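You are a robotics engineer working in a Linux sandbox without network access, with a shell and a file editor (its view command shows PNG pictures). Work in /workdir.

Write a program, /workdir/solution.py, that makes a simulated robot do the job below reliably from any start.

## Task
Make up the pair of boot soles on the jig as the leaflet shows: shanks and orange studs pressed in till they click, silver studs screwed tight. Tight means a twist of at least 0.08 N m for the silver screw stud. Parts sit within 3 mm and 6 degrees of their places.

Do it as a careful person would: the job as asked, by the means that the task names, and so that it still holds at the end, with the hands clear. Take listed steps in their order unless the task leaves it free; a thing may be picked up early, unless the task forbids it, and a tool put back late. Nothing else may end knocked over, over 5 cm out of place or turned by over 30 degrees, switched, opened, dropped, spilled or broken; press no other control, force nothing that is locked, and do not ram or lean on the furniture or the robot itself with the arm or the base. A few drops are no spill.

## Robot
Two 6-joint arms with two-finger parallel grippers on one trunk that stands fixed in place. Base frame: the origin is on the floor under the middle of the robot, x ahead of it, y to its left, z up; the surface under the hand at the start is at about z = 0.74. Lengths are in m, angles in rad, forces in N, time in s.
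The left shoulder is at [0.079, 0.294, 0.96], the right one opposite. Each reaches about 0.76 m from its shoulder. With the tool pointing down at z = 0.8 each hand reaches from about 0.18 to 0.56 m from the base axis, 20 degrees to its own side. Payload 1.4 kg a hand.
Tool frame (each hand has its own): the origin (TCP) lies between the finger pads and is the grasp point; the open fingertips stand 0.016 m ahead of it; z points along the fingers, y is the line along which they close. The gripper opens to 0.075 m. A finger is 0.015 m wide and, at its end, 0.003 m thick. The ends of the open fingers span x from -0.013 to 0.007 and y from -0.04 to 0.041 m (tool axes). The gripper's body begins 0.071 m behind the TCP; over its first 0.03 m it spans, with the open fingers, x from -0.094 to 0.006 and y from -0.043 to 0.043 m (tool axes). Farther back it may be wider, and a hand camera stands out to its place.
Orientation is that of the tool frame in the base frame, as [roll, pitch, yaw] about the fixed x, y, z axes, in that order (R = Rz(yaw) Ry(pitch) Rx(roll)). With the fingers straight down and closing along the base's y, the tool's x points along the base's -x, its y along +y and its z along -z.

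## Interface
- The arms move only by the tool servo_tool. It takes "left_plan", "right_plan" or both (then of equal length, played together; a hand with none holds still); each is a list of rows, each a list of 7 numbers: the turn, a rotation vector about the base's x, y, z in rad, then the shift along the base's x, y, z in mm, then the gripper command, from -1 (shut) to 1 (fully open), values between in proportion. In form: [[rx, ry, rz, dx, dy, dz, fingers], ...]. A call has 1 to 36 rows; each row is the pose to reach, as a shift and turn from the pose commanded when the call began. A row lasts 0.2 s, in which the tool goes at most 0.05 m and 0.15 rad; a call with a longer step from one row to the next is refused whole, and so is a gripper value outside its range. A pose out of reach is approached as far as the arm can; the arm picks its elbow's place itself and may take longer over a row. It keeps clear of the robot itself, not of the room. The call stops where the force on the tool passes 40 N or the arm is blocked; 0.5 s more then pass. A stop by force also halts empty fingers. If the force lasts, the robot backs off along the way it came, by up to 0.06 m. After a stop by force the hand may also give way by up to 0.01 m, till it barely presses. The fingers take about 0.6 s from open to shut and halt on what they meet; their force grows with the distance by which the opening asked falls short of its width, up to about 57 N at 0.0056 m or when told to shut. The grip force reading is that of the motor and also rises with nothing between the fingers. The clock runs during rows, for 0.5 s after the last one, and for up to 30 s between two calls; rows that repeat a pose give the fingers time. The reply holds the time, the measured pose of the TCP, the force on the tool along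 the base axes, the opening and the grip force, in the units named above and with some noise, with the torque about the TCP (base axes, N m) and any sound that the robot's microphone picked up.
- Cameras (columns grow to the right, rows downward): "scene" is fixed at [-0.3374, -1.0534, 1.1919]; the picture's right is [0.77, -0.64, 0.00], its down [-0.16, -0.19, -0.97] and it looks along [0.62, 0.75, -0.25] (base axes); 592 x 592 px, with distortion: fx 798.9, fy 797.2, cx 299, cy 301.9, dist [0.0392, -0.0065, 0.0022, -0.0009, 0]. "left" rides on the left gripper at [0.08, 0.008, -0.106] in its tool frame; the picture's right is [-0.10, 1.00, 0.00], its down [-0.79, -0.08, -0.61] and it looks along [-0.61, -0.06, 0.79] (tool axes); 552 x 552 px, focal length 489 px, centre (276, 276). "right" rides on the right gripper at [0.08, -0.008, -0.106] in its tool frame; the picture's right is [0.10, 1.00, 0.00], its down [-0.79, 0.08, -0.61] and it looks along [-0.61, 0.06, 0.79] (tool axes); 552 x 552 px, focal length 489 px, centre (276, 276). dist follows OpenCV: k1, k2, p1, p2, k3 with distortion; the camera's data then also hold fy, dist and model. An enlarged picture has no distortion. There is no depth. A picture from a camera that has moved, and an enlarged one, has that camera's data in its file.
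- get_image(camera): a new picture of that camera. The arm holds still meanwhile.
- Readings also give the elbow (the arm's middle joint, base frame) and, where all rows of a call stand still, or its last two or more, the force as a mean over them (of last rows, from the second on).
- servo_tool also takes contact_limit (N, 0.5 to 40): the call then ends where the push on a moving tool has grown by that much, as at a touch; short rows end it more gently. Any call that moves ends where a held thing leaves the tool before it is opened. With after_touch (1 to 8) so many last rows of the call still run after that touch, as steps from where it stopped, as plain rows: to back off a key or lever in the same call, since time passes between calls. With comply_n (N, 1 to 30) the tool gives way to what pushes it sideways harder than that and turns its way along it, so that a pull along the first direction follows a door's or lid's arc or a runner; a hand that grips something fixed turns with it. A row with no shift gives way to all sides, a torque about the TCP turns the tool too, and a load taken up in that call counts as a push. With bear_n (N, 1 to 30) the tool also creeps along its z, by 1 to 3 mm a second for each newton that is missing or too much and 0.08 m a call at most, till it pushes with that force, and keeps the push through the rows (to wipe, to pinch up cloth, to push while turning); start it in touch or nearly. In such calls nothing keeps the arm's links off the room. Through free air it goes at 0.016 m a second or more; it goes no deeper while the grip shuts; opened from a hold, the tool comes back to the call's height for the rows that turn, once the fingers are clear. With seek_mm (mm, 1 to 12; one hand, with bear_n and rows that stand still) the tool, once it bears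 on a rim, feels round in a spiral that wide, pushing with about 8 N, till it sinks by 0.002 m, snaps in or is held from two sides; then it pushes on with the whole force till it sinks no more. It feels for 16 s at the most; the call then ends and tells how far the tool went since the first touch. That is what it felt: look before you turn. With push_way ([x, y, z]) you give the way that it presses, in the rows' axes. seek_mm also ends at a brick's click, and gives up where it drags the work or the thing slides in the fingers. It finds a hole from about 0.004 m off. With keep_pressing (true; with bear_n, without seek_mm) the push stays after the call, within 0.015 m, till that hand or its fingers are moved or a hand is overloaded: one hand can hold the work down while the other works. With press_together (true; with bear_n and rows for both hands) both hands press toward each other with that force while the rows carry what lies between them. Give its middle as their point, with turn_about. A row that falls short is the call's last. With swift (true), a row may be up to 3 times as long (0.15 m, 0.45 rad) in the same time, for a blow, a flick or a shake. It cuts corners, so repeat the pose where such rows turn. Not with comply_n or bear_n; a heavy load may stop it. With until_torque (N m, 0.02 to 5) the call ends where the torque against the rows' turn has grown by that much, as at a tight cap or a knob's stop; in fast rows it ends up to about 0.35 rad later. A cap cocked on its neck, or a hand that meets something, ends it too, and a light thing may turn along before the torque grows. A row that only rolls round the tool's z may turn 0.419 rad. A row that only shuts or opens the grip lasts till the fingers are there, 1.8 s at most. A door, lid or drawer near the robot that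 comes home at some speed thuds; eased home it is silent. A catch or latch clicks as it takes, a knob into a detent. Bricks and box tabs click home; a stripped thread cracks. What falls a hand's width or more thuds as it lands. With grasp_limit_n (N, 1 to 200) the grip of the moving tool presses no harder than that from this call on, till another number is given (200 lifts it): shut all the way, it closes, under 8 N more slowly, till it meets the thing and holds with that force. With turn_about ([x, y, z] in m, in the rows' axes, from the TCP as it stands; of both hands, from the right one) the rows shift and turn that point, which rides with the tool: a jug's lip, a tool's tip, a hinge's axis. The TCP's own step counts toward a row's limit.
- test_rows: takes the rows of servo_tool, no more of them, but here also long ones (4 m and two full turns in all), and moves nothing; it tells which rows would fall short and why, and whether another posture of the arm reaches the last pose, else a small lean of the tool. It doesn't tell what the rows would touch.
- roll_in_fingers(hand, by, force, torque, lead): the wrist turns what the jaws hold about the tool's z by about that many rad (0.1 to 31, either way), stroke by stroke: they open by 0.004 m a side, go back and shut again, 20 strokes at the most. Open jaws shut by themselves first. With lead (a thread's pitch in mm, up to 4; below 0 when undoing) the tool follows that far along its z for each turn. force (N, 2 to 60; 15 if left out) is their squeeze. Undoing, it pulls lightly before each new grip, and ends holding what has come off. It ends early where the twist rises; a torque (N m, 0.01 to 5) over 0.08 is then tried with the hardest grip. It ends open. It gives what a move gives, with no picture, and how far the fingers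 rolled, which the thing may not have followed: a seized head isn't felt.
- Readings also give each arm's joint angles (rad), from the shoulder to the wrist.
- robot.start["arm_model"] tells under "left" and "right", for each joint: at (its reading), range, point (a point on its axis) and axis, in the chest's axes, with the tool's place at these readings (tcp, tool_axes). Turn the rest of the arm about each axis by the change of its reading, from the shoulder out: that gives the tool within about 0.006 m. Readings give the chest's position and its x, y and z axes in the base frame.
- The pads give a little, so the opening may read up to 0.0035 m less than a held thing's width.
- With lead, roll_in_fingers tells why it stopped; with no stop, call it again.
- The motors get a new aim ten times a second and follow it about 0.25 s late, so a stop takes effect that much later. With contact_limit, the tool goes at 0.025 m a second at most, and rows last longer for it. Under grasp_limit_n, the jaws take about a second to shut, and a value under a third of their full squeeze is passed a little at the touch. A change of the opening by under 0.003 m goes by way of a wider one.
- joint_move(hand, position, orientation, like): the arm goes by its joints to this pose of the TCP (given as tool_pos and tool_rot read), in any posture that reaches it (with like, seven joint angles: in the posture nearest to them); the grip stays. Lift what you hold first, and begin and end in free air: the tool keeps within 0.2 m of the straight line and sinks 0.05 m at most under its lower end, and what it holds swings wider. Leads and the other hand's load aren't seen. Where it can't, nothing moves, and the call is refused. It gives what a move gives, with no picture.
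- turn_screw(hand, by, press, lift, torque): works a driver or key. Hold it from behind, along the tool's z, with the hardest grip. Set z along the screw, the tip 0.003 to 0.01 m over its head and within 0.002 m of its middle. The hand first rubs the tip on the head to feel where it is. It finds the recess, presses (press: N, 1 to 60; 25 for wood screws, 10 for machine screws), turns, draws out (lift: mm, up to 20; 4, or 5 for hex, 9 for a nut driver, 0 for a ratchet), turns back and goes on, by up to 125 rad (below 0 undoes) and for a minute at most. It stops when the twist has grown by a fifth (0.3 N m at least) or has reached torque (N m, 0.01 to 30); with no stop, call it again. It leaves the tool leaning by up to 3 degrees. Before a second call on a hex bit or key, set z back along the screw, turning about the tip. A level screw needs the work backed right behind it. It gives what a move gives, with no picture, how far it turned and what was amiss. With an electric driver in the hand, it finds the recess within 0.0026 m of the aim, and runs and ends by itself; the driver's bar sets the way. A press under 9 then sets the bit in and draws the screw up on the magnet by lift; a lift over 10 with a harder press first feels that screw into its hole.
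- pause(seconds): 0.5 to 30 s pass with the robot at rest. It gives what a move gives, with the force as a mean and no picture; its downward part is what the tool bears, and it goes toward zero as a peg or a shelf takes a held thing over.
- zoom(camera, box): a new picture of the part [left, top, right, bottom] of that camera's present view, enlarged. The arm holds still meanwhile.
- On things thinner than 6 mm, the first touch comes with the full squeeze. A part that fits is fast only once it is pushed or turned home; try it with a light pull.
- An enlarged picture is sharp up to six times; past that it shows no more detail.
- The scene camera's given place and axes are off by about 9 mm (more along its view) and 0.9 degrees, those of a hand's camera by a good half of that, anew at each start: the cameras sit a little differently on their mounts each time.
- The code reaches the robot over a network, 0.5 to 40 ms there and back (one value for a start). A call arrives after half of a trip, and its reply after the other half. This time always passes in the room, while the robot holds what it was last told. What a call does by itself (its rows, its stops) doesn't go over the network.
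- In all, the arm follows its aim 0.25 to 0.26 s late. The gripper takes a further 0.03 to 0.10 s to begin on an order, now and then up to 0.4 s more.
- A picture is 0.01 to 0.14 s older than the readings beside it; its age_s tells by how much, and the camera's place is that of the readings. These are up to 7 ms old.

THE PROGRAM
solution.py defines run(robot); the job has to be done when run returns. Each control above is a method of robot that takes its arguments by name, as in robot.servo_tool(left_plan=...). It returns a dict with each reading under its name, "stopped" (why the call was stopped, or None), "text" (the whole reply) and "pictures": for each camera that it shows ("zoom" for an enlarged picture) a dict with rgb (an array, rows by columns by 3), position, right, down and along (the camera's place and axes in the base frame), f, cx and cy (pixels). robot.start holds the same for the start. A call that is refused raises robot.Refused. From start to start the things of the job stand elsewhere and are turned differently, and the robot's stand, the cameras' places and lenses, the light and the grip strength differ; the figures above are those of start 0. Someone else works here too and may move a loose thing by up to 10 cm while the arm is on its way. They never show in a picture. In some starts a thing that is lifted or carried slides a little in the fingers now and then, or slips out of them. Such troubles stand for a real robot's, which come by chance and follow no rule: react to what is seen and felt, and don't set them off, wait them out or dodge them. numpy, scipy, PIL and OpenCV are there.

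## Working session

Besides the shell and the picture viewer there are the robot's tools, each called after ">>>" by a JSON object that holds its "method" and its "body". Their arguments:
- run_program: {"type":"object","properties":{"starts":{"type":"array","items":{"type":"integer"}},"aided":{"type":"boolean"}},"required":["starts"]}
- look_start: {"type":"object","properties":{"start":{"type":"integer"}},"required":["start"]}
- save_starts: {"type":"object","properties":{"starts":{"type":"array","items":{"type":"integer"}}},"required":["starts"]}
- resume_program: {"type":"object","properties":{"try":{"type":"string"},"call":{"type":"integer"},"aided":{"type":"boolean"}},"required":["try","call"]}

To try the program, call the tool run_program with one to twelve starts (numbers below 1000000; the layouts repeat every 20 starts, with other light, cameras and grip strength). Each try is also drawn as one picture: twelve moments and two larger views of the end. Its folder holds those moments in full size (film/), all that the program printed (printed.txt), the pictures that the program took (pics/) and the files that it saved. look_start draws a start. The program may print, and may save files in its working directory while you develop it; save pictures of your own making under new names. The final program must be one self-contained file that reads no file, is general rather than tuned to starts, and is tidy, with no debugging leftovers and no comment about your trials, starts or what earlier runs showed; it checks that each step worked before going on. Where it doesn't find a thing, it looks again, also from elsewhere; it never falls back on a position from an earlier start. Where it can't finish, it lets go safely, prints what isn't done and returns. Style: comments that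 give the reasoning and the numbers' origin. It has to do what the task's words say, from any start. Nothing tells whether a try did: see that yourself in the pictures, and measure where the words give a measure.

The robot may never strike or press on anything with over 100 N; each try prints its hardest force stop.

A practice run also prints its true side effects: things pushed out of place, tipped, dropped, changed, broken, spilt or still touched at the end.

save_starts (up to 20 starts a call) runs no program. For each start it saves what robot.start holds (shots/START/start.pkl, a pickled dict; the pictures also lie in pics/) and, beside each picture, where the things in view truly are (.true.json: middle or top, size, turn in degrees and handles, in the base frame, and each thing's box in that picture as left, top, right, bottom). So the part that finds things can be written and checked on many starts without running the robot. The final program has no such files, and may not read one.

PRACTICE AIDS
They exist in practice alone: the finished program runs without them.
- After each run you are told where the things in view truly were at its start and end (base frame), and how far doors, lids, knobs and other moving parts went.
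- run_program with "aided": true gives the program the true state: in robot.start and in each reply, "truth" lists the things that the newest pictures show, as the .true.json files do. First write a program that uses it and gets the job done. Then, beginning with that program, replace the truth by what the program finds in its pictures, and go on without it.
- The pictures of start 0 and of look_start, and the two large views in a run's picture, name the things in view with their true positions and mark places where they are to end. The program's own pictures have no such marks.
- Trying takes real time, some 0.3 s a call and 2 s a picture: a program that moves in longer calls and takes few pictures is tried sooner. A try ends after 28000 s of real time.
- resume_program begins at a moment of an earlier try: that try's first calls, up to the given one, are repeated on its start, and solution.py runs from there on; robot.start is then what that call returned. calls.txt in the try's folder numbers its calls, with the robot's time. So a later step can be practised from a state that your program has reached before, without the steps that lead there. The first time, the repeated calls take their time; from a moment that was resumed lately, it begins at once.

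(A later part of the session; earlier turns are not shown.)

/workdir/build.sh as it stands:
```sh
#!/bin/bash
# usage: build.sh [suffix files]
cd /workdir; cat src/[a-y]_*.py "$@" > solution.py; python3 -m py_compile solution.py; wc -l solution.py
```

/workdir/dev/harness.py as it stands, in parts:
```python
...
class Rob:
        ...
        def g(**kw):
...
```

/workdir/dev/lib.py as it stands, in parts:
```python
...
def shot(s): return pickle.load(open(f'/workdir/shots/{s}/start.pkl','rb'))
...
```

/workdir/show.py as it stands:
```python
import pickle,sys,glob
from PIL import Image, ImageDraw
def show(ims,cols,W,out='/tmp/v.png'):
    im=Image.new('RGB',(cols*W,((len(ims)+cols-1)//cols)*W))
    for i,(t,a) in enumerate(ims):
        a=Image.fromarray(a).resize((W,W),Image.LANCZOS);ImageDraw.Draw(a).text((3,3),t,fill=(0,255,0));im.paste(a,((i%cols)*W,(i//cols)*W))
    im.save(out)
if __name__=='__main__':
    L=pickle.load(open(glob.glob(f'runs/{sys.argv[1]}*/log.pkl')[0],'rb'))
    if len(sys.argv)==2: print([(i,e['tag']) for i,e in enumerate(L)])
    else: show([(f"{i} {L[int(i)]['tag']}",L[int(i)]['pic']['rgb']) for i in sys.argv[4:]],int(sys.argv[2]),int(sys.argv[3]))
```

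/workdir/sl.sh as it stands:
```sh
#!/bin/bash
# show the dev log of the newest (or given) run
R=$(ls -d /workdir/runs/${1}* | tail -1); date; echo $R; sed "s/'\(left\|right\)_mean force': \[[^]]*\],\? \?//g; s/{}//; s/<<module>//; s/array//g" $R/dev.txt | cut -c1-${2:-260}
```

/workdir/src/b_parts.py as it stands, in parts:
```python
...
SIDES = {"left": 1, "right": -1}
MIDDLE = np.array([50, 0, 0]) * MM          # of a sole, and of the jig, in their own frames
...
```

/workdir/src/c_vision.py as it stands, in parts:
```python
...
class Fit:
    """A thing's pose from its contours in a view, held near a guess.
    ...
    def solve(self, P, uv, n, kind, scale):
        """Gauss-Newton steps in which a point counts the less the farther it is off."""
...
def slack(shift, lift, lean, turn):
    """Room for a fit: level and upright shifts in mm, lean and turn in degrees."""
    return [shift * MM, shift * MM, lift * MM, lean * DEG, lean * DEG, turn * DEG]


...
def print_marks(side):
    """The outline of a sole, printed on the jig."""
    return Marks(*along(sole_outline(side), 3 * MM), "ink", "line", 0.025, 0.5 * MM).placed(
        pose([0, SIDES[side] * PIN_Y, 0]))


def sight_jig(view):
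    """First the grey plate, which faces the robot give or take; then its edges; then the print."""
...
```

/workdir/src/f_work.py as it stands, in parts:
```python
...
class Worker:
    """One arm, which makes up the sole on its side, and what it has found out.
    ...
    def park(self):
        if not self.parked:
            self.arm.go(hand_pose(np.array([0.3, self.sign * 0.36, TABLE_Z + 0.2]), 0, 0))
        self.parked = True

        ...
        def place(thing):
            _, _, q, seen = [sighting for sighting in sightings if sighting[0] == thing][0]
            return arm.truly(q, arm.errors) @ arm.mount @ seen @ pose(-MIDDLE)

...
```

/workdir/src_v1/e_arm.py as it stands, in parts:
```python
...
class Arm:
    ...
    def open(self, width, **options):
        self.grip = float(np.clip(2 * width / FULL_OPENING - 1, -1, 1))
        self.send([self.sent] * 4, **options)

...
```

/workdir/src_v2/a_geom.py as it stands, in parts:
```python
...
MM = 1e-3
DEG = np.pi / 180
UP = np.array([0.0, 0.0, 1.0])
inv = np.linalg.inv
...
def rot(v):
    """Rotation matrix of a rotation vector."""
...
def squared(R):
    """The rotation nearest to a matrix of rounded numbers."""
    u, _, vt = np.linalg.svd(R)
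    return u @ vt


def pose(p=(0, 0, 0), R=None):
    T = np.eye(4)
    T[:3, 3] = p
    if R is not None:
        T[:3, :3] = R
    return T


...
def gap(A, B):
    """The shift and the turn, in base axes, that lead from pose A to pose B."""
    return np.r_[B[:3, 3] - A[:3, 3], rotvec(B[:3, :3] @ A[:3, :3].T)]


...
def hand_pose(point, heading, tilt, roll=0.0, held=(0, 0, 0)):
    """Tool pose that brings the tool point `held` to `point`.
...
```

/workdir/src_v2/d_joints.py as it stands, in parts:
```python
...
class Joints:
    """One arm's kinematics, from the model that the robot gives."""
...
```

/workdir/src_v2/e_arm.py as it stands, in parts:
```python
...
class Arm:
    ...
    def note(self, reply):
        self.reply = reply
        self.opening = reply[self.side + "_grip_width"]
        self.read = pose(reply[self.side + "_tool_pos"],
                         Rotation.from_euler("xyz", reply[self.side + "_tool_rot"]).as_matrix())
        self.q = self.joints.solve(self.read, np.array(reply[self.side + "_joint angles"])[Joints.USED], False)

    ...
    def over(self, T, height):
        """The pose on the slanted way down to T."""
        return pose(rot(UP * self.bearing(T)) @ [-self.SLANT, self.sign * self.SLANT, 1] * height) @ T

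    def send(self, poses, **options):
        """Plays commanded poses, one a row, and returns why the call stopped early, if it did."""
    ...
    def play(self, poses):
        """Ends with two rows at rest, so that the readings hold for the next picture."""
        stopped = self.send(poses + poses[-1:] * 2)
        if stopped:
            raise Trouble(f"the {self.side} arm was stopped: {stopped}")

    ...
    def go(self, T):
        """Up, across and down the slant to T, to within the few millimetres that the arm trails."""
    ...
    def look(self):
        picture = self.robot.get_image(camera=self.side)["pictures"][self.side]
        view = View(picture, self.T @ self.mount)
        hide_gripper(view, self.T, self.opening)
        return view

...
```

```bash
cd /workdir && ./sl.sh 020_start4 200 | grep -E "=====|MISS|CREEP|press|go<" | sed -n '/===== 3/,$p' | sed 's/lean.*held/held/; s/ M \[[^]]*\]//; s/ w 0.*//' | cut -c1-150 | awk 'NR<150'
```

```text
===== 3 right clamp bar 03:03:04
#66 t=122.3  left go<park<use  (23, ([-249.4, 293.2, 169.6])) -> [297.5 363.7 942.3] F [-0.1, 0.7, -0.3]
#67 t=125.4  right go<search<locate  (12, ([138.7, 53.1, -40.4])) -> [445.8 -311.5 902.3] F [-0.3, -0.2, 0.3]
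#69 t=132.9  right go<take<lay  (18, ([201.2, -8.1, -102.5])) -> [648.7 -319.6 799.3] F [-3.2, -0.1, -0.1]
   CREEP take way [6.0 7.4 -19.8] [-0.1 0.3 -0.6] off [0.8 1.0 0.3] [0.2 -0.3 -0.1]
   CREEP take way [2.0 0.0 -5.7] [-0.2 0.3 0.3] off [-0.3 0.1 0.5] [-0.2 -0.2 -0.4]
#75 t=146.6  right go<enter<lay  (36, ([-146.8, 323.3, 40.0])) -> [504.7 6.2 804.1] F [-1.0, 0.2, 0.1]
#76 t=147.5  right go<enter<lay  (2, ([0.0, 0.0, 0.0])) -> [505.1 6.3 804.6] F [-0.9, -1.1, -1.3]
   CREEP enter way [6.7 1.9 -1.7] [3.3 -1.3 0.6] off [1.2 0.7 -2.0] [-0.2 -0.2 -0.1]
   CREEP enter way [-2.1 -5.0 -5.9] [-0.4 0.4 0.1] off [0.4 2.0 5.6] [0.5 0.0 -0.0]
   MISS clamp bar [[1.7, 4.3, 13.7], [1.9, 4.1, 15.2]] held [1.6 0.1 27.0] tilt 39.5
   CREEP slide_in way [-1.5 -4.0 -1.3] [-0.8 0.2 0.2] off [0.9 1.9 -3.9] [0.3 0.3 0.0]
   MISS clamp bar [[0.9, 1.5, 8.6], [0.8, 1.6, 9.2]] held [1.5 0.0 27.2] tilt 39.0
   CREEP lay way [-0.8 -1.4 -10.8] [-0.3 -0.2 -0.0] off [0.5 1.0 4.5] [0.4 -0.1 0.3]
#85 t=155.8  right jaws<let_go<lay  (3, ([0.0, 0.0, 0.0])) -> [512.7 7.2 789.7] F [-1.6, 0.4, -0.5]
===== 4 right shank 03:04:02
#86 t=164.0  right go<take<press_in  (36, ([65.3, -310.7, 34.5])) -> [581.8 -301.6 827.8] F [-10.3, -1.4, -0.7]
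#87 t=166.1  right go<take<press_in  (8, ([9.4, -4.8, -29.8])) -> [589.9 -309.5 797.5] F [-2.5, -0.8, 0.4]
#88 pic 35 right ['take', 'press_in'] 1.2s
#89 t=168.7  right creep<take<press_in  (10, ([7.6, 6.4, -18.6])) -> [599.4 -303.3 779.2] F [-6.4, -1.3, -0.2]
   CREEP take way [7.5 6.5 -18.6] [-0.2 -0.0 -0.0] off [2.0 -0.3 0.3] [0.3 -0.3 -0.0]
#90 pic 36 right ['take', 'press_in'] 1.0s
#91 t=170.1  right creep<take<press_in  (4, ([-0.9, 1.9, -5.3])) -> [598.8 -301.6 775.6] F [-2.3, -0.5, 1.6]
   CREEP take way [-0.9 1.9 -5.3] [-0.3 0.3 -0.3] off [0.3 -0.3 1.8] [-0.3 -0.1 -0.1]
#92 t=171.4  right jaws<take<press_in  (3, ([0.0, 0.0, 0.0])) -> [598.8 -301.8 775.3] F [-1.5, -0.6, -0.7]
#93 t=177.5  right go<enter<press_in  (27, ([-44.0, 255.3, 33.0])) -> [552.3 -46.9 805.8] F [-0.4, -0.2, 0.1]
#95 t=179.6  right creep<enter<press_in  (7, ([1.6, 7.6, -12.3])) -> [555.3 -38.8 796.8] F [-1.2, 0.4, -0.2]
   CREEP enter way [4.9 6.0 -12.3] [-0.7 -0.7 1.0] off [1.4 -0.5 3.1] [0.5 -0.2 -0.2]
#96 t=180.7  right press<enter<press_in  (3, ([-5.1, -2.7, -8.0])) -> [553.7 -40.1 793.1] F [0.6, 0.3, 2.4]
   MISS shank [[-4.4, -4.0, 6.8], [-4.4, -4.0, 6.7]] held [5.5 -0.3 21.6] tilt 26.2
   MISS shank [[-4.8, -3.8, 7.1], [-4.8, -3.8, 7.0]] held [5.8 -0.3 21.1] tilt 26.2
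   CREEP slide_in way [4.8 3.9 -1.5] [-0.2 -0.1 0.0] off [-2.3 -2.1 1.3] [-0.4 -0.0 -0.0]
   MISS shank [[-2.2, -3.0, 7.3], [-2.2, -3.0, 7.0]] held [5.8 -0.3 21.1] tilt 26.2
   CREEP slide_in way [2.0 2.9 -1.7] [0.6 -0.3 -0.1] off [0.2 -1.1 1.6] [-0.2 -0.0 0.0]
   MISS shank [[0.1, -1.7, 7.1], [0.1, -1.7, 7.2]] held [5.8 -0.3 21.1] tilt 26.6
   CREEP slide_in way [-0.2 1.6 -1.7] [0.4 0.1 -0.0] off [0.4 0.1 -1.6] [-0.1 0.2 -0.2]
   MISS shank [[0.3, 0.2, 3.7], [0.3, 0.2, 3.7]] held [5.8 -0.3 21.0] tilt 26.4
#104 t=186.9  right press<press_in<run  (5, ([-14.1, -7.5, -20.9])) -> [555.6 -33.0 785.2] F [1.6, 0.5, 5.5]
#105 t=188.4  right press<press_in<run  (5, ([14.1, 7.5, 20.9])) -> [555.8 -33.3 786.3] F [-2.9, -2.3, 1.0]
#106 t=189.8  right jaws<let_go<press_in  (3, ([0.0, 0.0, 0.0])) -> [555.6 -32.4 786.1] F [-1.4, -2.1, 0.6]
===== 5 left shank 03:05:05
#107 t=195.2  right go<park<use  (24, ([-243.8, -333.5, 159.4])) -> [307.6 -365.2 941.7] F [-0.3, 0.1, 0.8]
#108 t=198.5  left go<search<locate  (13, ([157.0, -145.8, -41.4])) -> [455.2 219.3 902.6] F [-1.1, -0.4, 0.2]
#110 t=204.8  left go<take<press_in  (23, ([143.7, 9.9, -106.6])) -> [599.4 229.0 796.6] F [-0.9, 0.3, -0.5]
#111 pic 43 left ['take', 'press_in'] 1.4s
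#112 t=207.6  left creep<take<press_in  (11, ([6.6, -11.1, -21.1])) -> [605.4 217.1 773.4] F [-9.4, 1.5, 0.9]
   CREEP take way [8.0 -10.1 -21.1] [-0.2 0.1 -0.0] off [-0.3 -0.8 -2.1] [0.1 0.2 -0.1]
#113 pic 44 left ['take', 'press_in'] 1.1s
#114 t=209.0  left creep<take<press_in  (4, ([1.4, -0.9, -3.2])) -> [608.9 214.9 771.0] F [-1.8, 0.1, 0.7]
   CREEP take way [1.5 -0.7 -3.2] [-0.1 -0.2 0.1] off [2.3 -0.9 0.8] [-0.1 -0.2 -0.1]
#115 t=210.3  left jaws<take<press_in  (3, ([0.0, 0.0, 0.0])) -> [607.7 214.9 771.3] F [-2.2, 1.2, 0.5]
#116 t=216.6  left go<enter<press_in  (28, ([-53.0, -135.6, 31.4])) -> [551.4 80.1 800.5] F [-0.7, 1.4, 0.6]
#118 t=218.7  left creep<enter<press_in  (7, ([3.5, -5.2, -12.9])) -> [558.0 74.3 788.4] F [-1.1, 0.9, 0.2]
   CREEP enter way [5.3 -3.3 -12.9] [-1.6 -0.8 -0.1] off [3.0 0.9 0.9] [0.4 -0.6 0.1]
#119 t=219.8  left press<enter<press_in  (3, ([-5.0, 1.8, -7.5])) -> [556.8 74.5 786.4] F [-0.1, -0.8, 2.8]
   MISS shank [[-1.4, 4.5, 5.9], [-1.3, 4.3, 6.3]] held [6.7 -0.4 20.6] tilt 30.6
   MISS shank [[-3.1, 3.6, 7.0], [-3.1, 3.5, 7.4]] held [7.8 -0.4 18.6] tilt 30.6
   CREEP slide_in way [3.1 -3.1 -1.7] [-1.2 0.6 0.2] off [-1.1 1.5 1.5] [0.6 0.1 -0.0]
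   MISS shank [[-1.2, 1.1, 7.2], [-1.1, 0.9, 6.9]] held [7.8 -0.4 18.6] tilt 29.9
   CREEP slide_in way [0.9 -0.7 -1.5] [-1.1 -0.4 0.3] off [0.4 -0.6 -2.5] [-0.0 0.1 -0.2]
   MISS shank [[0.2, -0.1, 3.0], [0.3, -0.3, 3.0]] held [7.7 -0.4 18.6] tilt 30.0
#125 t=224.3  left press<press_in<run  (5, ([-13.9, 5.3, -19.4])) -> [558.3 71.3 778.6] F [-0.4, 0.7, 4.8]
#126 t=225.8  left press<press_in<run  (5, ([13.9, -5.3, 19.4])) -> [558.9 70.8 779.5] F [1.4, -0.2, 1.2]
#127 t=227.2  left jaws<let_go<press_in  (3, ([0.0, 0.0, 0.0])) -> [557.4 72.1 779.2] F [-1.0, 1.1, 0.1]
===== 6 left orange stud 03:06:13
#128 t=231.2  left go<take<press_in  (17, ([-52.2, 179.0, 13.4])) -> [501.0 249.0 790.4] F [-1.0, 0.0, 1.5]
#129 pic 49 left ['take', 'press_in'] 1.2s
#130 t=233.6  left creep<take<press_in  (9, ([4.8, -5.3, -18.2])) -> [508.4 244.2 773.4] F [0.2, 0.8, 1.2]
   CREEP take way [5.4 -4.7 -18.2] [0.0 -0.2 -0.0] off [2.5 0.9 1.4] [-0.1 -0.5 -0.0]
#131 pic 50 left ['take', 'press_in'] 1.5s
#132 t=235.2  left creep<take<press_in  (5, ([-1.5, -2.5, -6.3])) -> [506.0 242.2 766.0] F [-0.8, -0.2, 0.3]
   CREEP take way [-1.1 -2.6 -6.3] [0.1 0.5 0.1] off [-0.9 0.4 -1.0] [-0.2 0.2 -0.2]
#133 t=236.6  left jaws<take<press_in  (3, ([0.0, 0.0, 0.0])) -> [506.2 241.5 766.2] F [-0.4, -0.1, 0.6]
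#134 t=241.1  left go<enter<press_in  (19, ([144.7, -184.8, 29.8])) -> [649.2 58.5 796.5] F [-1.7, 1.2, 0.2]
#136 t=243.4  left creep<enter<press_in  (8, ([2.9, -7.3, -13.0])) -> [653.8 51.3 784.2] F [-0.4, -0.6, 0.0]
   CREEP enter way [5.4 -5.6 -13.0] [-1.1 -1.6 0.2] off [1.4 0.8 0.8] [0.1 -0.3 0.0]
#137 t=244.7  left press<enter<press_in  (4, ([-7.0, 3.0, -12.2])) -> [654.0 50.8 783.0] F [-0.9, 1.0, 1.5]
   MISS orange stud [[-1.1, 4.2, 7.0]] held [7.3 -0.1 17.7] tilt 45.1
   MISS orange stud [[-1.0, 4.2, 7.0]] held [7.3 -0.1 17.8] tilt 45.1
   CREEP slide_in way [1.2 -4.2 -1.4] [0.3 0.7 -0.3] off [0.2 2.8 2.3] [0.0 -0.1 0.5]
   MISS orange stud [[0.1, 3.8, 7.0]] held [7.3 0.0 17.8] tilt 44.4
   CREEP slide_in way [0.1 -3.7 -1.4] [0.2 0.6 -0.6] off [1.3 1.9 0.6] [0.2 -0.2 0.2]
   MISS orange stud [[1.3, 2.2, 7.0]] held [7.3 -0.0 17.8] tilt 43.9
   CREEP slide_in way [-1.3 -2.0 -1.5] [-0.2 0.2 -0.3] off [1.6 1.2 1.4] [0.2 -0.5 0.2]
   MISS orange stud [[2.0, 1.4, 7.0]] held [7.3 -0.0 17.8] tilt 44.2
   CREEP slide_in way [-1.9 -1.2 -1.5] [-0.4 0.5 -0.3] off [1.9 0.7 1.3] [0.1 -0.8 0.2]
   MISS orange stud [[2.4, 0.9, 6.8]] held [7.3 0.0 17.8] tilt 44.6
   CREEP slide_in way [-2.3 -0.6 -1.5] [-0.5 0.5 -0.2] off [2.3 -0.4 1.5] [-0.1 -0.1 -0.1]
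   MISS orange stud [[2.0, -0.4, 6.8]] held [7.3 -0.0 17.8] tilt 44.5
   CREEP slide_in way [-2.0 0.4 -1.5] [-0.0 0.1 0.0] off [1.8 -0.5 1.3] [-0.1 -0.4 -0.0]
   MISS orange stud [[2.1, -0.6, 6.8]] held [7.3 -0.0 17.8] tilt 44.8
   CREEP slide_in way [-2.0 0.6 -1.5] [0.1 0.3 -0.0] off [1.6 -0.7 1.4] [-0.4 -0.6 -0.1]
   MISS orange stud [[1.9, -0.8, 6.9]] held [7.2 -0.0 17.8] tilt 45.2
   CREEP slide_in way [-1.6 0.7 -1.4] [0.7 0.7 0.1] off [0.5 -1.2 1.2] [-0.5 0.0 0.0]
   MISS orange stud [[0.7, -1.3, 7.0]] held [7.1 -0.0 17.7] tilt 44.5
   CREEP slide_in way [-0.4 1.2 -1.4] [0.7 0.6 -0.1] off [0.3 -1.2 1.5] [-0.2 0.0 -0.2]
   MISS orange stud [[0.3, -1.5, 7.2]] held [7.0 -0.0 17.7] tilt 43.7
   CREEP slide_in way [-0.3 1.1 -1.7] [1.0 -0.4 0.1] off [0.3 -1.1 1.5] [-0.6 0.2 -0.2]
   MISS orange stud [[0.4, -1.6, 7.1]] held [7.0 0.0 17.6] tilt 43.7
   CREEP slide_in way [-0.4 1.2 -1.6] [1.1 -0.4 0.2] off [0.5 -1.4 1.6] [-0.2 0.3 0.0]
   MISS orange stud [[0.5, -1.7, 7.2]] held [7.0 0.0 17.6] tilt 43.4
   CREEP slide_in way [-0.6 1.6 -1.7] [0.2 -0.4 -0.0] off [0.8 -1.3 1.5] [0.1 -0.5 0.1]
   MISS orange stud [[0.9, -1.8, 7.1]] held [7.0 0.0 17.6] tilt 44.0
   CREEP slide_in way [-0.8 1.8 -1.6] [-0.1 0.3 -0.0] off [0.9 -0.8 1.7] [0.1 -0.3 -0.1]
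   MISS orange stud [[1.1, -1.8, 7.2]] held [7.0 0.1 17.6] tilt 44.1
   CREEP slide_in way [-0.9 1.9 -1.6] [-0.4 0.8 0.1] off [1.2 -0.3 1.4] [-0.0 -0.3 -0.0]
#167 t=267.0  left go<enter<press_in  (17, ([16.5, 1.8, 45.4])) -> [650.2 59.9 795.5] F [-1.9, 0.8, 0.3]
#169 t=269.2  left creep<enter<press_in  (8, ([1.4, -9.0, -12.2])) -> [652.3 51.1 783.4] F [-1.8, 0.9, 1.4]
   CREEP enter way [4.7 -7.8 -12.2] [-1.3 -1.5 0.1] off [0.4 0.5 0.1] [0.1 0.0 0.0]
#170 t=270.5  left press<enter<press_in  (4, ([-7.0, 3.0, -12.2])) -> [653.7 50.5 782.8] F [-1.2, 1.2, 1.8]
   MISS orange stud [[-1.2, 3.9, 7.0]] held [7.3 -0.0 17.8] tilt 45.9
   MISS orange stud [[-1.2, 3.9, 7.0]] held [7.3 0.0 17.8] tilt 45.9
   CREEP slide_in way [1.7 -3.7 -1.3] [0.2 1.6 -0.3] off [-0.6 2.2 1.4] [0.3 -0.0 0.2]
   MISS orange stud [[-0.5, 3.2, 7.0]] held [7.3 -0.1 17.8] tilt 44.3
   CREEP slide_in way [0.7 -3.0 -1.5] [-0.1 0.7 -0.5] off [0.8 1.6 2.2] [0.2 -0.4 0.6]
   MISS orange stud [[0.9, 2.4, 7.0]] held [7.3 -0.0 17.8] tilt 44.0
   CREEP slide_in way [-0.8 -2.2 -1.5] [-0.1 0.5 -0.5] off [1.8 1.2 1.4] [0.1 -0.1 -0.1]
   MISS orange stud [[1.9, 1.0, 7.0]] held [7.3 0.0 17.8] tilt 43.7
   CREEP slide_in way [-1.9 -0.8 -1.5] [-0.3 0.0 -0.1] off [2.2 0.2 0.7] [-0.2 -0.6 0.1]
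   MISS orange stud [[2.5, 0.3, 6.8]] held [7.3 0.0 17.8] tilt 44.5
   CREEP slide_in way [-2.6 -0.3 -1.5] [-0.3 -0.2 0.0] off [2.4 0.1 1.4] [0.1 -0.3 -0.1]
   MISS orange stud [[2.6, 0.2, 6.8]] held [7.3 -0.0 17.8] tilt 44.9
   CREEP slide_in way [-2.6 -0.1 -1.5] [-0.3 0.0 -0.0] off [2.0 -0.3 1.5] [-0.3 -0.7 0.2]
   MISS orange stud [[2.4, -0.2, 6.8]] held [7.3 0.0 17.8] tilt 45.9
   CREEP slide_in way [-2.1 0.3 -1.4] [0.2 0.7 -0.3] off [1.4 -0.4 1.0] [-0.4 -0.7 0.1]
   MISS orange stud [[1.9, -0.7, 6.9]] held [7.2 -0.0 17.7] tilt 46.0
   CREEP slide_in way [-1.5 0.6 -1.3] [0.9 1.1 -0.2] off [-2.2 -0.5 -1.6] [0.2 0.9 -0.2]
   MISS orange stud [[-2.4, -0.4, 3.6]] held [7.4 -0.2 17.8] tilt 43.7
#188 t=283.4  left press<press_in<run  (6, ([-20.1, 8.8, -29.8])) -> [650.6 46.4 775.0] F [3.3, -1.3, 5.0]
#189 t=285.1  left press<press_in<run  (6, ([20.1, -8.8, 29.8])) -> [651.5 46.4 775.8] F [-4.7, 2.4, 1.8]
#190 t=286.6  left jaws<let_go<press_in  (3, ([0.0, 0.0, 0.0])) -> [649.4 43.2 776.1] F [1.1, 0.1, 2.7]
===== 7 left orange stud 03:09:42
#191 t=291.6  left go<take<press_in  (21, ([-129.4, 151.7, 32.6])) -> [501.5 200.0 791.4] F [-0.6, -0.4, -0.4]
#192 pic 77 left ['take', 'press_in'] 1.9s
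#193 t=294.0  left creep<take<press_in  (9, ([4.8, -5.9, -18.3])) -> [506.6 194.6 773.6] F [-1.5, 0.9, 0.6]
   CREEP take way [5.9 -4.7 -18.3] [0.2 -0.3 0.2] off [0.3 0.7 0.6] [0.1 0.2 0.2]
#194 pic 78 left ['take', 'press_in'] 1.1s
#195 t=295.6  left creep<take<press_in  (5, ([0.1, -2.5, -5.6])) -> [509.8 191.3 769.4] F [1.0, 0.2, 0.7]
   CREEP take way [0.7 -2.5 -5.6] [-0.1 -0.2 -0.1] off [3.1 0.0 1.5] [-0.1 -0.7 0.0]
#196 t=296.9  left jaws<take<press_in  (3, ([0.0, 0.0, 0.0])) -> [509.8 191.3 769.3] F [-0.9, 0.7, 0.7]
#197 t=300.9  left go<enter<press_in  (17, ([144.8, -95.1, 30.8])) -> [652.2 97.6 799.8] F [-1.6, 0.9, -0.2]
#199 t=303.2  left creep<enter<press_in  (8, ([3.1, -8.1, -14.2])) -> [656.8 87.8 787.4] F [-1.6, 0.3, 0.3]
   CREEP enter way [5.5 -6.7 -14.2] [2.6 0.7 0.2] off [2.4 -1.0 1.7] [-0.3 -0.6 0.4]
#200 t=304.6  left press<enter<press_in  (4, ([-6.4, 2.2, -10.9])) -> [656.0 87.3 785.2] F [-10.8, 4.6, 2.2]
   MISS orange stud [[-1.1, 1.9, 7.4]] held [10.4 -0.5 17.3] tilt 38.6
   MISS orange stud [[-0.2, 1.9, 7.0]] held [9.9 -0.5 18.1] tilt 38.6
   CREEP slide_in way [0.5 -2.3 -1.5] [1.3 0.5 -0.5] off [0.4 2.1 2.0] [-0.7 -0.1 0.2]
   MISS orange stud [[0.0, 1.9, 6.9]] held [10.0 -0.5 18.2] tilt 38.0
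   CREEP slide_in way [0.1 -2.3 -1.5] [1.4 -0.1 -0.2] off [0.3 1.3 1.3] [0.2 -0.3 0.2]
```

```bash
cd /workdir && cat > dev/e13.py <<'E'
def run(robot):
    global ROB
    ROB=Rob(robot,0);W={s:Worker(ROB,s,[]) for s in SIDES};W['right'].park()
    arm=W['left'].arm;J=arm.joints;out=[];rng=np.random.default_rng(0)
    def rec(tag,c,pic=False):
        d=dict(tag=tag,c=c,q=arm.q,read=arm.read)
        if pic:
            v=arm.look();f=sight_jig(v) if 'T' not in st else Fit(v,lambda *_:[print_marks(s) for s in SIDES],st['T'],slack(8,8,2,2),MIDDLE,30)
            st['T']=f.T;d['jig']=f.T;d['cam']=v.camera;d['share']=f.share
        out.append(d);_pk.dump(out,open('exp.pkl','wb'))
    st={}
    arm.go(hand_pose(np.array([.41,.04,.9]),0,0));rec('x',None,True)
    arm.go(hand_pose(np.array([.55,.07,.82]),0,25*DEG))
    sg=np.array([1,1,-1,-1,1,1.]);band=np.array([3,9,14,10,4,5])*1e-3
    c0=J.solve(arm.sent,arm.q,False)
    seq=list(range(1,7))+list(range(5,-9,-1))+list(range(-7,5))
    for k in seq:
        c=c0+sg*band*k/2.5;arm.send([J.place(c)]*2);rec('A',c,True)
    for pose0 in(hand_pose(np.array([.55,.07,.82]),0,25*DEG),hand_pose(np.array([.645,.07,.81]),0,42*DEG)):
        arm.go(pose0);c0=J.solve(arm.sent,arm.q,False)
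        for name in('slow','fast','dith1','dith2'):
            for rep in range(5):
                away=c0+band*rng.uniform(-3,3,6)*[2,.5,1,1,1,1]-[0,.01,0,0,0,0]
                arm.send([J.place(away)]*2)
                if name=='slow': path=[c0-sg*band*a for a in(4,4,3,2.2,1.5,1,.6,.3,.1,0)]
                if name=='fast': path=[c0-sg*band*a for a in(4,4,2,0)]
                if name=='dith1': path=[c0+sg*band*a*(-1)**i for i,a in enumerate(np.linspace(3,.6,10))]+[c0]
                if name=='dith2': path=[c0+sg*band*a*(-1)**(i//2) for i,a in enumerate(np.linspace(2,.5,14))]+[c0]
                arm.play([J.place(c) for c in path]);rec(name,c0,pose0[0,3]<.6)
        ROB.pause(seconds=3);arm.send([arm.sent]);rec('pause',c0)
E
./build.sh dev/harness.py dev/e13.py
```

```text
1273 solution.py
```

>>> {"method": "run_program", "body": {"starts": [4]}}

```text
start 4: the program crashed; ended at 45 s after 71 calls; force stops 0; side effects: none; picture: runs/021_start4/film.png
truly, at the start (base frame, m): left boot sole middle [0.567, 0.343, 0.757], turned -92.0 degrees; right boot sole middle [0.558, -0.436, 0.757], turned -88.0 degrees; yellow clamp bar middle [0.658, -0.318, 0.758], turned -90.0 degrees; black shank middle [0.607, 0.215, 0.754], turned 0.0 degrees; orange stud middle [0.512, 0.19, 0.756], turned -90.0 degrees; orange stud middle [0.512, 0.24, 0.756], turned -90.0 degrees; orange stud middle [0.557, 0.19, 0.756], turned -90.0 degrees; orange stud middle [0.557, 0.24, 0.756], turned -90.0 degrees; silver screw stud middle [0.467, 0.19, 0.757], turned -90.0 degrees; silver screw stud middle [0.467, 0.24, 0.757], turned -90.0 degrees; black shank middle [0.598, -0.308, 0.754], turned 0.0 degrees; orange stud middle [0.503, -0.283,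 0.756], turned -90.0 degrees; orange stud middle [0.503, -0.333, 0.756], turned -90.0 degrees; orange stud middle [0.548, -0.283, 0.756], turned -90.0 degrees; orange stud middle [0.548, -0.333, 0.756], turned -90.0 degrees; silver screw stud middle [0.458, -0.284, 0.757], turned -90.0 degrees
truly, at the end (base frame, m): left boot sole middle [0.567, 0.343, 0.757], turned -92.0 degrees; right boot sole middle [0.558, -0.436, 0.757], turned -88.0 degrees; yellow clamp bar middle [0.658, -0.318, 0.758], turned -90.0 degrees; black shank middle [0.598, -0.308, 0.754], turned 0.0 degrees; orange stud middle [0.503, -0.283, 0.756], turned -90.0 degrees; orange stud middle [0.503, -0.333, 0.756], turned -90.0 degrees; orange stud middle [0.548, -0.283, 0.756], turned -90.0 degrees; orange stud middle [0.548, -0.333, 0.756], turned -90.0 degrees; silver screw stud middle [0.458, -0.284, 0.757], turned -90.0 degrees; silver screw stud middle [0.458, -0.334, 0.757], turned -90.0 degrees; sole jig middle [0.567, 0.015, 0.758], turned -90.0 degrees; left sole board middle [0.567, 0.285, 0.746], turned -90.0 degrees; sole leaflet middle [0.838, 0.215, 0.873], turned -92.0 degrees; right sole board middle [0.558, -0.378, 0.746], turned -90.0 degrees
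Traceback (most recent call last):
  File "solution.py", line 1272, in run
    arm.play([J.place(c) for c in path]);rec(name,c0,pose0[0,3]<.6)
    ~~~~~~~~^^^^^^^^^^^^^^^^^^^^^^^^^^^^
  File "solution.py", line 725, in play
    stopped = self.send(poses + poses[-1:] * 2)
  File "solution.py", line 1237, in _send
    out=_send0(self,poses,**k)
  File "solution.py", line 716, in send
    self.note(self.robot.servo_tool(**{self.side + "_plan": rows}, **options))
              ~~~~~~~~~~~~~~~~~~~~~^^^^^^^^^^^^^^^^^^^^^^^^^^^^^^^^^^^^^^^^^^
  File "solution.py", line 1172, in g
    s.n+=1;t0=_tm.time();out=f(**kw)
                             ~^^^^^^
Refused: row 1 steps farther than a row can; nothing moved
```

```bash
cd /workdir && cat > dev/t31.py <<'E'
exec(open('dev/lib.py').read())
np.set_printoptions(formatter={'float':lambda x:'%6.1f'%x})
D=pickle.load(open(glob.glob(f'runs/{sys.argv[1]}*/exp.pkl')[0],'rb'))[1:]
J=Joints(shot(4)['arm_model']['left'],pose(shot(4)['chest position'],squared(np.transpose(shot(4)['chest axes']))))
ref=D[0]
for d in D:
    R=rot(UP*np.arctan2(d['read'][1,3]-.294,d['read'][0,3]-.079))
    hid=''
    if 'jig' in d:
        true=ref['jig']@inv(d['jig'])@d['read'];hid=gap(d['read'],true)[:3]@R*1e3
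    if d['tag']=='A': print('A dc',(d['c']-ref['c'])*1e3,'dq',(d['q']-ref['q'])*1e3,'e',(d['c']-d['q'])*1e3,'hid',hid)
    else: print('%-5s'%d['tag'],'e',(d['c']-d['q'])*1e3,'tool',gap(J.place(d['c']),d['read'])[:3]@R*1e3,'hid',hid)
E
python3 dev/t31.py 021
```

```text
A dc [   0.0    0.0    0.0    0.0    0.0    0.0] dq [   0.0    0.0    0.0    0.0    0.0    0.0] e [   3.7    3.6    2.0   -2.9    6.7    2.6] hid [   0.0   -0.0   -0.0]
A dc [   1.2    3.6   -5.6   -4.0    1.6    2.0] dq [   2.1   11.4  -22.8    8.1    0.3    1.3] e [   2.8   -4.2   19.1  -15.0    8.0    3.4] hid [   0.0    0.3   -0.2]
A dc [   2.4    7.2  -11.2   -8.0    3.2    4.0] dq [   4.6   11.9  -17.7   -1.7    8.0    7.2] e [   1.5   -1.1    8.5   -9.2    1.9   -0.5] hid [  -0.2   -0.0   -0.3]
A dc [   3.6   10.8  -16.8  -12.0    4.8    6.0] dq [   4.3   11.6  -18.7   -6.3    7.5    8.4] e [   3.0    2.8    3.9   -8.6    3.9    0.2] hid [   0.1   -0.1   -0.7]
A dc [   4.8   14.4  -22.4  -16.0    6.4    8.0] dq [   4.2   17.9  -23.7  -16.3    5.9    6.5] e [   4.3    0.1    3.3   -2.6    7.2    4.1] hid [  -0.3   -0.1   -0.7]
A dc [   6.0   18.0  -28.0  -20.0    8.0   10.0] dq [   8.0   20.1  -26.2  -22.4   13.9   10.3] e [   1.7    1.5    0.2   -0.5    0.8    2.3] hid [  -0.2   -0.3   -0.3]
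A dc [   4.8   14.4  -22.4  -16.0    6.4    8.0] dq [   8.8   20.7  -25.0  -18.8   15.7   11.3] e [  -0.3   -2.7    4.6   -0.1   -2.7   -0.7] hid [  -0.2   -0.0   -0.5]
A dc [   3.6   10.8  -16.8  -12.0    4.8    6.0] dq [   6.4   17.1  -10.7  -19.7   10.2    9.4] e [   0.9   -2.7   -4.1    4.8    1.3   -0.7] hid [  -0.2   -1.1   -0.6]
A dc [   2.4    7.2  -11.2   -8.0    3.2    4.0] dq [   6.5   18.5  -11.0  -15.4   12.2   10.6] e [  -0.4   -7.7    1.8    4.5   -2.3   -3.9] hid [  -0.0   -1.3   -0.3]
A dc [   1.2    3.6   -5.6   -4.0    1.6    2.0] dq [   6.1   14.0   -7.3   -4.5   12.0   10.4] e [  -1.2   -6.8    3.7   -2.4   -3.7   -5.8] hid [   0.2   -1.4   -0.4]
A dc [   0.0    0.0    0.0    0.0    0.0    0.0] dq [   4.1   11.9    1.5   -4.6    9.4    1.6] e [  -0.4   -8.3    0.5    1.7   -2.7    1.1] hid [   0.0   -2.1   -0.5]
A dc [  -1.2   -3.6    5.6    4.0   -1.6   -2.0] dq [   5.1    8.9    5.9   -0.0   10.1    2.7] e [  -2.6   -8.9    1.7    1.1   -5.0   -2.1] hid [  -0.2   -1.6   -0.6]
A dc [  -2.4   -7.2   11.2    8.0   -3.2   -4.0] dq [   2.2    7.5    4.2   12.3    3.5    1.8] e [  -0.9  -11.1    8.9   -7.2   -0.0   -3.1] hid [   0.1   -2.1   -0.7]
A dc [  -3.6  -10.8   16.8   12.0   -4.8   -6.0] dq [   2.6    1.1   16.6   11.8    3.6    1.3] e [  -2.5   -8.3    2.1   -2.7   -1.7   -4.7] hid [   0.3   -1.8   -0.3]
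A dc [  -4.8  -14.4   22.4   16.0   -6.4   -8.0] dq [   1.2   -2.3   23.9   15.6    3.3    2.4] e [  -2.3   -8.5    0.4   -2.5   -3.0   -7.7] hid [   0.1   -2.3   -0.4]
A dc [  -6.0  -18.0   28.0   20.0   -8.0  -10.0] dq [  -0.8   -3.8   27.6   16.7    1.0   -8.1] e [  -1.5  -10.6    2.3    0.5   -2.3    0.8] hid [   0.2   -2.0   -0.2]
A dc [  -7.2  -21.6   33.6   24.0   -9.6  -12.0] dq [  -0.5  -15.7   47.0   13.4    2.8   -9.0] e [  -3.0   -2.3  -11.4    7.7   -5.8   -0.4] hid [   0.3   -2.1   -0.4]
A dc [  -8.4  -25.2   39.2   28.0  -11.2  -14.0] dq [  -4.4  -16.6   39.7   28.3   -4.4   -7.8] e [  -0.3   -5.0    1.5   -3.2   -0.1   -3.5] hid [   0.4   -1.9   -0.2]
A dc [  -9.6  -28.8   44.8   32.0  -12.8  -16.0] dq [  -3.5  -19.3   50.2   26.8   -2.8   -6.9] e [  -2.4   -5.9   -3.4    2.3   -3.3   -6.5] hid [   0.3   -1.6   -0.1]
A dc [ -10.8  -32.4   50.4   36.0  -14.4  -18.0] dq [  -4.4  -22.5   57.1   25.1   -3.4   -8.3] e [  -2.7   -6.3   -4.7    8.0   -4.4   -7.1] hid [   0.4   -1.9   -0.0]
A dc [  -9.6  -28.8   44.8   32.0  -12.8  -16.0] dq [  -4.8  -20.9   46.8   32.8   -5.3   -8.8] e [  -1.1   -4.3   -0.1   -3.7   -0.8   -4.6] hid [   0.3   -1.7    0.1]
A dc [  -8.4  -25.2   39.2   28.0  -11.2  -14.0] dq [  -3.5  -21.0   29.2   33.8   -3.2   -8.5] e [  -1.2   -0.6   12.0   -8.7   -1.3   -2.8] hid [  -0.1   -1.4   -0.5]
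A dc [  -7.2  -21.6   33.6   24.0   -9.6  -12.0] dq [  -3.4  -18.7   26.8   33.9   -3.2   -8.4] e [  -0.1    0.7    8.8  -12.8    0.2   -0.9] hid [   0.2   -1.3   -0.0]
A dc [  -6.0  -18.0   28.0   20.0   -8.0  -10.0] dq [  -3.5  -17.2   28.8   20.6   -2.7   -6.6] e [   1.2    2.8    1.2   -3.5    1.4   -0.8] hid [   0.2   -1.4   -0.0]
A dc [  -4.8  -14.4   22.4   16.0   -6.4   -8.0] dq [  -0.8  -14.1   23.7   13.3   -1.0   -8.5] e [  -0.3    3.3    0.6   -0.2    1.2    3.1] hid [   0.1   -0.4    0.1]
A dc [  -3.6  -10.8   16.8   12.0   -4.8   -6.0] dq [  -3.5   -8.9    9.2   18.5   -3.0   -3.3] e [   3.6    1.7    9.6   -9.4    4.9   -0.0] hid [  -0.1   -1.3   -0.8]
A dc [  -2.4   -7.2   11.2    8.0   -3.2   -4.0] dq [  -0.7   -7.1   10.6    9.5    1.4   -2.9] e [   2.0    3.5    2.6   -4.4    2.1    1.5] hid [   0.2   -0.2   -0.1]
A dc [  -1.2   -3.6    5.6    4.0   -1.6   -2.0] dq [  -0.4   -0.8   -1.7   13.3    1.6   -3.0] e [   2.9    0.8    9.2  -12.2    3.5    3.6] hid [   0.1   -0.1    0.1]
A dc [   0.0    0.0    0.0    0.0    0.0    0.0] dq [  -0.4    0.7    6.4   -5.3    1.4   -1.9] e [   4.1    2.9   -4.4    2.5    5.3    4.5] hid [   0.0   -0.0   -0.4]
A dc [   1.2    3.6   -5.6   -4.0    1.6    2.0] dq [   1.2    4.4   -9.3   -1.7    5.1    6.9] e [   3.7    2.8    5.7   -5.1    3.1   -2.3] hid [   0.1    0.2   -0.2]
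A dc [   2.4    7.2  -11.2   -8.0    3.2    4.0] dq [   0.7   10.3  -17.7   -2.2    3.5    6.9] e [   5.3    0.5    8.5   -8.7    6.4   -0.2] hid [   0.1    0.2    0.1]
A dc [   3.6   10.8  -16.8  -12.0    4.8    6.0] dq [   5.0    9.0  -14.9  -10.4   10.9    7.5] e [   2.3    5.4    0.1   -4.5    0.6    1.1] hid [  -0.2   -0.3   -0.4]
```

```bash
cd /workdir && cat >> dev/t31.py <<'E'
print()
for d in D:
    if d['tag']=='A': g=gap(J.place(d['c']),d['read']);print('cmd',(J.place(d['c'])[:3,3]-J.place(ref['c'])[:3,3])*1e3,'err',g[:3]*1e3,g[3:]*1e3)
E
python3 dev/t31.py 021 | tail -32; ./sl.sh 021 200 | grep -v "pic\|fit" | sed -n '6,16p'; head -c 1500 runs/021*/calls.txt; ls runs/021*/ | head -20; cat runs/021*/pics/*left.json | head -c 900
```

```text
cmd [   0.0    0.0    0.0] err [   0.7    0.8    2.2] [  -5.5    0.3   -1.3]
cmd [   1.7   -1.4    0.1] err [   1.3   -0.3    2.7] [  -5.1    3.3   -3.4]
cmd [   3.3   -2.7    0.2] err [   0.3    0.4    1.5] [  -1.0    2.4    1.2]
cmd [   5.0   -4.1    0.2] err [  -0.1    1.1    2.1] [  -2.2    3.3    1.2]
cmd [   6.6   -5.4    0.3] err [   0.8    1.1    0.8] [  -4.3    2.3   -2.3]
cmd [   8.3   -6.8    0.4] err [   0.5    0.8    0.8] [  -0.1   -0.7   -0.7]
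cmd [   6.6   -5.4    0.3] err [   0.9   -0.2   -0.0] [   1.1   -2.7    1.4]
cmd [   5.0   -4.1    0.2] err [  -0.3    0.4   -2.4] [  -0.4    2.3    1.1]
cmd [   3.3   -2.7    0.2] err [   0.5   -0.2   -3.2] [   0.8    0.4    4.1]
cmd [   1.7   -1.4    0.1] err [  -0.4   -0.1   -2.5] [   3.0    3.4    5.5]
cmd [   0.0    0.0    0.0] err [  -0.5    0.6   -4.1] [   5.5    4.4   -0.3]
cmd [  -1.7    1.4   -0.1] err [  -0.7   -0.4   -4.0] [   6.0    3.3    1.2]
cmd [  -3.4    2.7   -0.1] err [  -0.8   -0.3   -3.4] [   2.9    8.3    2.0]
cmd [  -5.0    4.1   -0.2] err [  -1.5   -0.6   -3.8] [   3.5    7.2    2.4]
cmd [  -6.7    5.4   -0.2] err [  -1.8   -0.3   -4.3] [   4.1    8.2    5.8]
cmd [  -8.5    6.8   -0.3] err [  -0.8   -0.0   -4.7] [   5.8    6.1   -1.4]
cmd [ -10.2    8.1   -0.3] err [  -1.9    0.2   -4.1] [   7.4    3.0   -0.6]
cmd [ -11.9    9.5   -0.3] err [  -1.0    0.2   -2.3] [   1.7    6.0    3.0]
cmd [ -13.6   10.8   -0.3] err [  -1.5   -0.3   -3.8] [   3.4    4.8    4.7]
cmd [ -15.4   12.1   -0.3] err [  -0.6   -0.8   -4.1] [   2.3    0.7    5.3]
cmd [ -13.6   10.8   -0.3] err [  -1.6    0.1   -2.3] [   2.5    6.9    3.4]
cmd [ -11.9    9.5   -0.3] err [   1.0   -1.1    2.8] [  -1.2   -3.0    1.8]
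cmd [ -10.2    8.1   -0.3] err [  -0.4    0.0    2.3] [   0.9    3.1    0.6]
cmd [  -8.5    6.8   -0.3] err [   0.1    0.4    1.6] [  -1.6    0.2    1.4]
cmd [  -6.7    5.4   -0.2] err [   0.4   -0.5    1.9] [  -1.4   -2.8   -3.6]
cmd [  -5.0    4.1   -0.2] err [   1.2    0.7    3.2] [  -4.9    0.3    1.8]
cmd [  -3.4    2.7   -0.1] err [   0.5    0.6    2.4] [  -1.8   -0.7   -0.2]
cmd [  -1.7    1.4   -0.1] err [   0.3    1.1    2.5] [  -0.4    3.3   -1.8]
cmd [   0.0    0.0    0.0] err [   0.3    1.6    0.2] [  -2.8    1.3   -2.0]
cmd [   1.7   -1.4    0.1] err [   1.4    0.9    2.9] [  -5.1   -1.7    4.6]
cmd [   3.3   -2.7    0.2] err [   1.2    1.5    2.3] [  -5.5    2.3    3.0]
cmd [   5.0   -4.1    0.2] err [   0.2    1.2    2.6] [  -0.4   -0.7    1.1]
#5 t=10.5  left run  (2, ([1.7, -1.4, 0.1])) -> [552.4 69.4 822.3] F [-3.6, 2.5, -0.3] M [-0.03, 0.0, -0.02] w 0.0749 0.1   0.9s
#7 t=11.5  left run  (2, ([1.7, -1.4, 0.1])) -> [554.6 67.0 822.8] F [-2.1, 1.3, 0.4] M [-0.01, -0.02, -0.02] w 0.0749 0.0   0.9s
#9 t=12.5  left run  (2, ([1.7, -1.4, 0.1])) -> [555.3 66.3 821.7] F [-1.2, 0.0, 0.6] M [0.02, -0.03, 0.01] w 0.0749 0.0   0.8s
#11 t=13.4  left run  (2, ([1.7, -1.4, 0.1])) -> [556.6 65.7 822.4] F [-0.9, 1.7, -0.1] M [-0.05, -0.03, 0.01] w 0.0749 0.0   0.9s
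#13 t=14.5  left run  (2, ([1.6, -1.4, 0.1])) -> [559.1 64.3 821.2] F [1.0, -1.2, -0.2] M [0.01, 0.01, -0.02] w 0.0749 0.0   0.9s
#15 t=15.5  left run  (2, ([1.6, -1.4, 0.1])) -> [560.4 62.6 821.3] F [-4.2, 2.1, -0.1] M [0.0, -0.05, 0.01] w 0.0749 0.1   0.9s
#17 t=16.5  left run  (2, ([-1.6, 1.4, -0.1])) -> [559.2 63.0 820.4] F [-0.5, -0.1, 0.3] M [-0.01, 0.02, 0.03] w 0.0749 0.0   0.9s
#19 t=17.5  left run  (2, ([-1.6, 1.4, -0.1])) -> [556.4 65.0 817.9] F [0.6, -0.6, 0.5] M [0.0, 0.02, 0.0] w 0.0749 0.0   0.9s
#21 t=18.5  left run  (2, ([-1.7, 1.4, -0.1])) -> [555.5 65.7 817.0] F [1.5, -0.6, -0.3] M [0.0, 0.0, -0.01] w 0.0749 0.1   0.9s
#23 t=19.5  left run  (2, ([-1.7, 1.4, -0.1])) -> [552.9 67.2 817.6] F [1.3, -0.7, -0.9] M [-0.02, -0.01, -0.04] w 0.0749 0.0   0.8s
#25 t=20.5  left run  (2, ([-1.7, 1.4, -0.1])) -> [551.2 69.2 816.0] F [1.2, -1.2, -0.5] M [0.01, 0.04, 0.0] w 0.0749 0.0   0.9s
1 3.0 s servo_tool
2 6.2 s servo_tool
3 6.2 s get_image
4 9.5 s servo_tool
5 10.5 s servo_tool
6 10.5 s get_image
7 11.5 s servo_tool
8 11.5 s get_image
9 12.5 s servo_tool
10 12.5 s get_image
11 13.4 s servo_tool
12 13.4 s get_image
13 14.5 s servo_tool
14 14.5 s get_image
15 15.5 s servo_tool
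16 15.5 s get_image
17 16.5 s servo_tool
18 16.5 s get_image
19 17.5 s servo_tool
20 17.5 s get_image
21 18.5 s servo_tool
22 18.5 s get_image
23 19.5 s servo_tool
24 19.5 s get_image
25 20.5 s servo_tool
26 20.5 s get_image
27 21.5 s servo_tool
28 21.5 s get_image
29 22.5 s servo_tool
30 22.5 s get_image
31 23.5 s servo_tool
32 23.5 s get_image
33 24.5 s servo_tool
34 24.5 s get_image
35 25.5 s servo_tool
36 25.5 s get_image
37 26.5 s servo_tool
38 26.5 s get_image
39 27.5 s servo_tool
40 27.5 s get_image
41 28.5 s servo_tool
42 28.5 s get_image
43 29.5 s servo_tool
44 29.5 s get_image
45 30.5 s servo_tool
46 30.5 s get_image
47 31.5 s servo_tool
48 31.5 s get_image
49 32.5 s servo_tool
50 32.5 s get_image
51 33.5 s servo_tool
52 33.5 s get_image
53 34.6 s servo_tool
54 34.6 s get_image
55 35.6 s servo_tool
56 35.6 s get_image
57 36.5 s servo_tool
58 36.5 s get_image
59 37.5 s servo_tool
60 37.5 s get_image
61 38.5 s servo_tool
62 38.5 s get_image
63 39.5 s servo_tool
64 39.5 s get_image
65 40.5 s servo_tool
66 40.5 s get_image
67 41.5 s servo_tool
68 41.5 s get_image
69 44.4 s servo_tool
70 45.4 s servo_tool
calls.txt
dev.txt
exp.pkl
film
film.png
moves.pkl
o001.jpg
o002.jpg
o003.jpg
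o004.jpg
o005.jpg
o006.jpg
o007.jpg
o008.jpg
o009.jpg
o010.jpg
o011.jpg
o012.jpg
o013.jpg
o014.jpg
{"position": [0.2515, 0.2233, 1.063], "right": [0.0974, 0.9953, 0.0046], "down": [0.7848, -0.0796, 0.6146], "along": [0.612, -0.0562, -0.7889], "f": 489.3, "cx": 276.0, "cy": 276.0, "age_s": 0.101}{"position": [0.3299, 0.0489, 1.0096], "right": [0.0976, 0.9952, -0.0024], "down": [0.7876, -0.0758, 0.6116], "along": [0.6084, -0.0616, -0.7912], "f": 489.3, "cx": 276.0, "cy": 276.0, "age_s": 0.098}{"position": [0.4345, 0.0775, 0.8845], "right": [0.0888, 0.9955, 0.0342], "down": [0.4494, -0.0707, 0.8906], "along": [0.8889, -0.0638, -0.4536], "f": 489.3, "cx": 276.0, "cy": 276.0, "age_s": 0.105}{"position": [0.4367, 0.0755, 0.8845], "right": [0.09, 0.9954, 0.0329], "down": [0.4458, -0.0698, 0.8923], "along": [0.8906, -0.0657, -0.4501], "f": 489.3, "cx": 276.0, "cy": 276.0, "age_s": 0.102}{"position": [0.437, 0.0741, 0.8827], "right": [0.0832, 0.996, 0.0344], "down": [0.4414, -0.0678, 0.8947], 
```

```bash
cd /workdir && cat > dev/e13.py <<'E'
def run(robot):
    global ROB
    ROB=Rob(robot,0);W={s:Worker(ROB,s,[]) for s in SIDES}
    arm=W['left'].arm;J=arm.joints;out=[];rng=np.random.default_rng(0)
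    def rec(tag,c,pic=False):
        out.append(dict(tag=tag,c=c,q=arm.q,read=arm.read));_pk.dump(out,open('exp.pkl','wb'))
    rec('x',None)
    for pose0 in(hand_pose(np.array([.55,.12,.82]),0,25*DEG),hand_pose(np.array([.645,.12,.81]),0,42*DEG)):
        arm.go(pose0);c0=J.solve(arm.sent,arm.q,False);T0=arm.sent;rec('go',c0)
        for _ in range(6): arm.send([T0]);rec('one',c0)
        for _ in range(4): arm.note(ROB.pause(seconds=.5));rec('pause',c0)
        for _ in range(4): arm.send([T0]*4);rec('four',c0)
        for name,hs in(('slow',(12,9,6,4,2.5,1.2,.5,0,0)),('fast',(12,6,0,0)),('mid',(12,9,6,3,0))):
            for rep in range(6):
                arm.send([arm.over(T0,h*MM) for h in (8,14)+hs]);rec(name,c0)
E
./build.sh dev/harness.py dev/e13.py
```

```text
1258 solution.py
```

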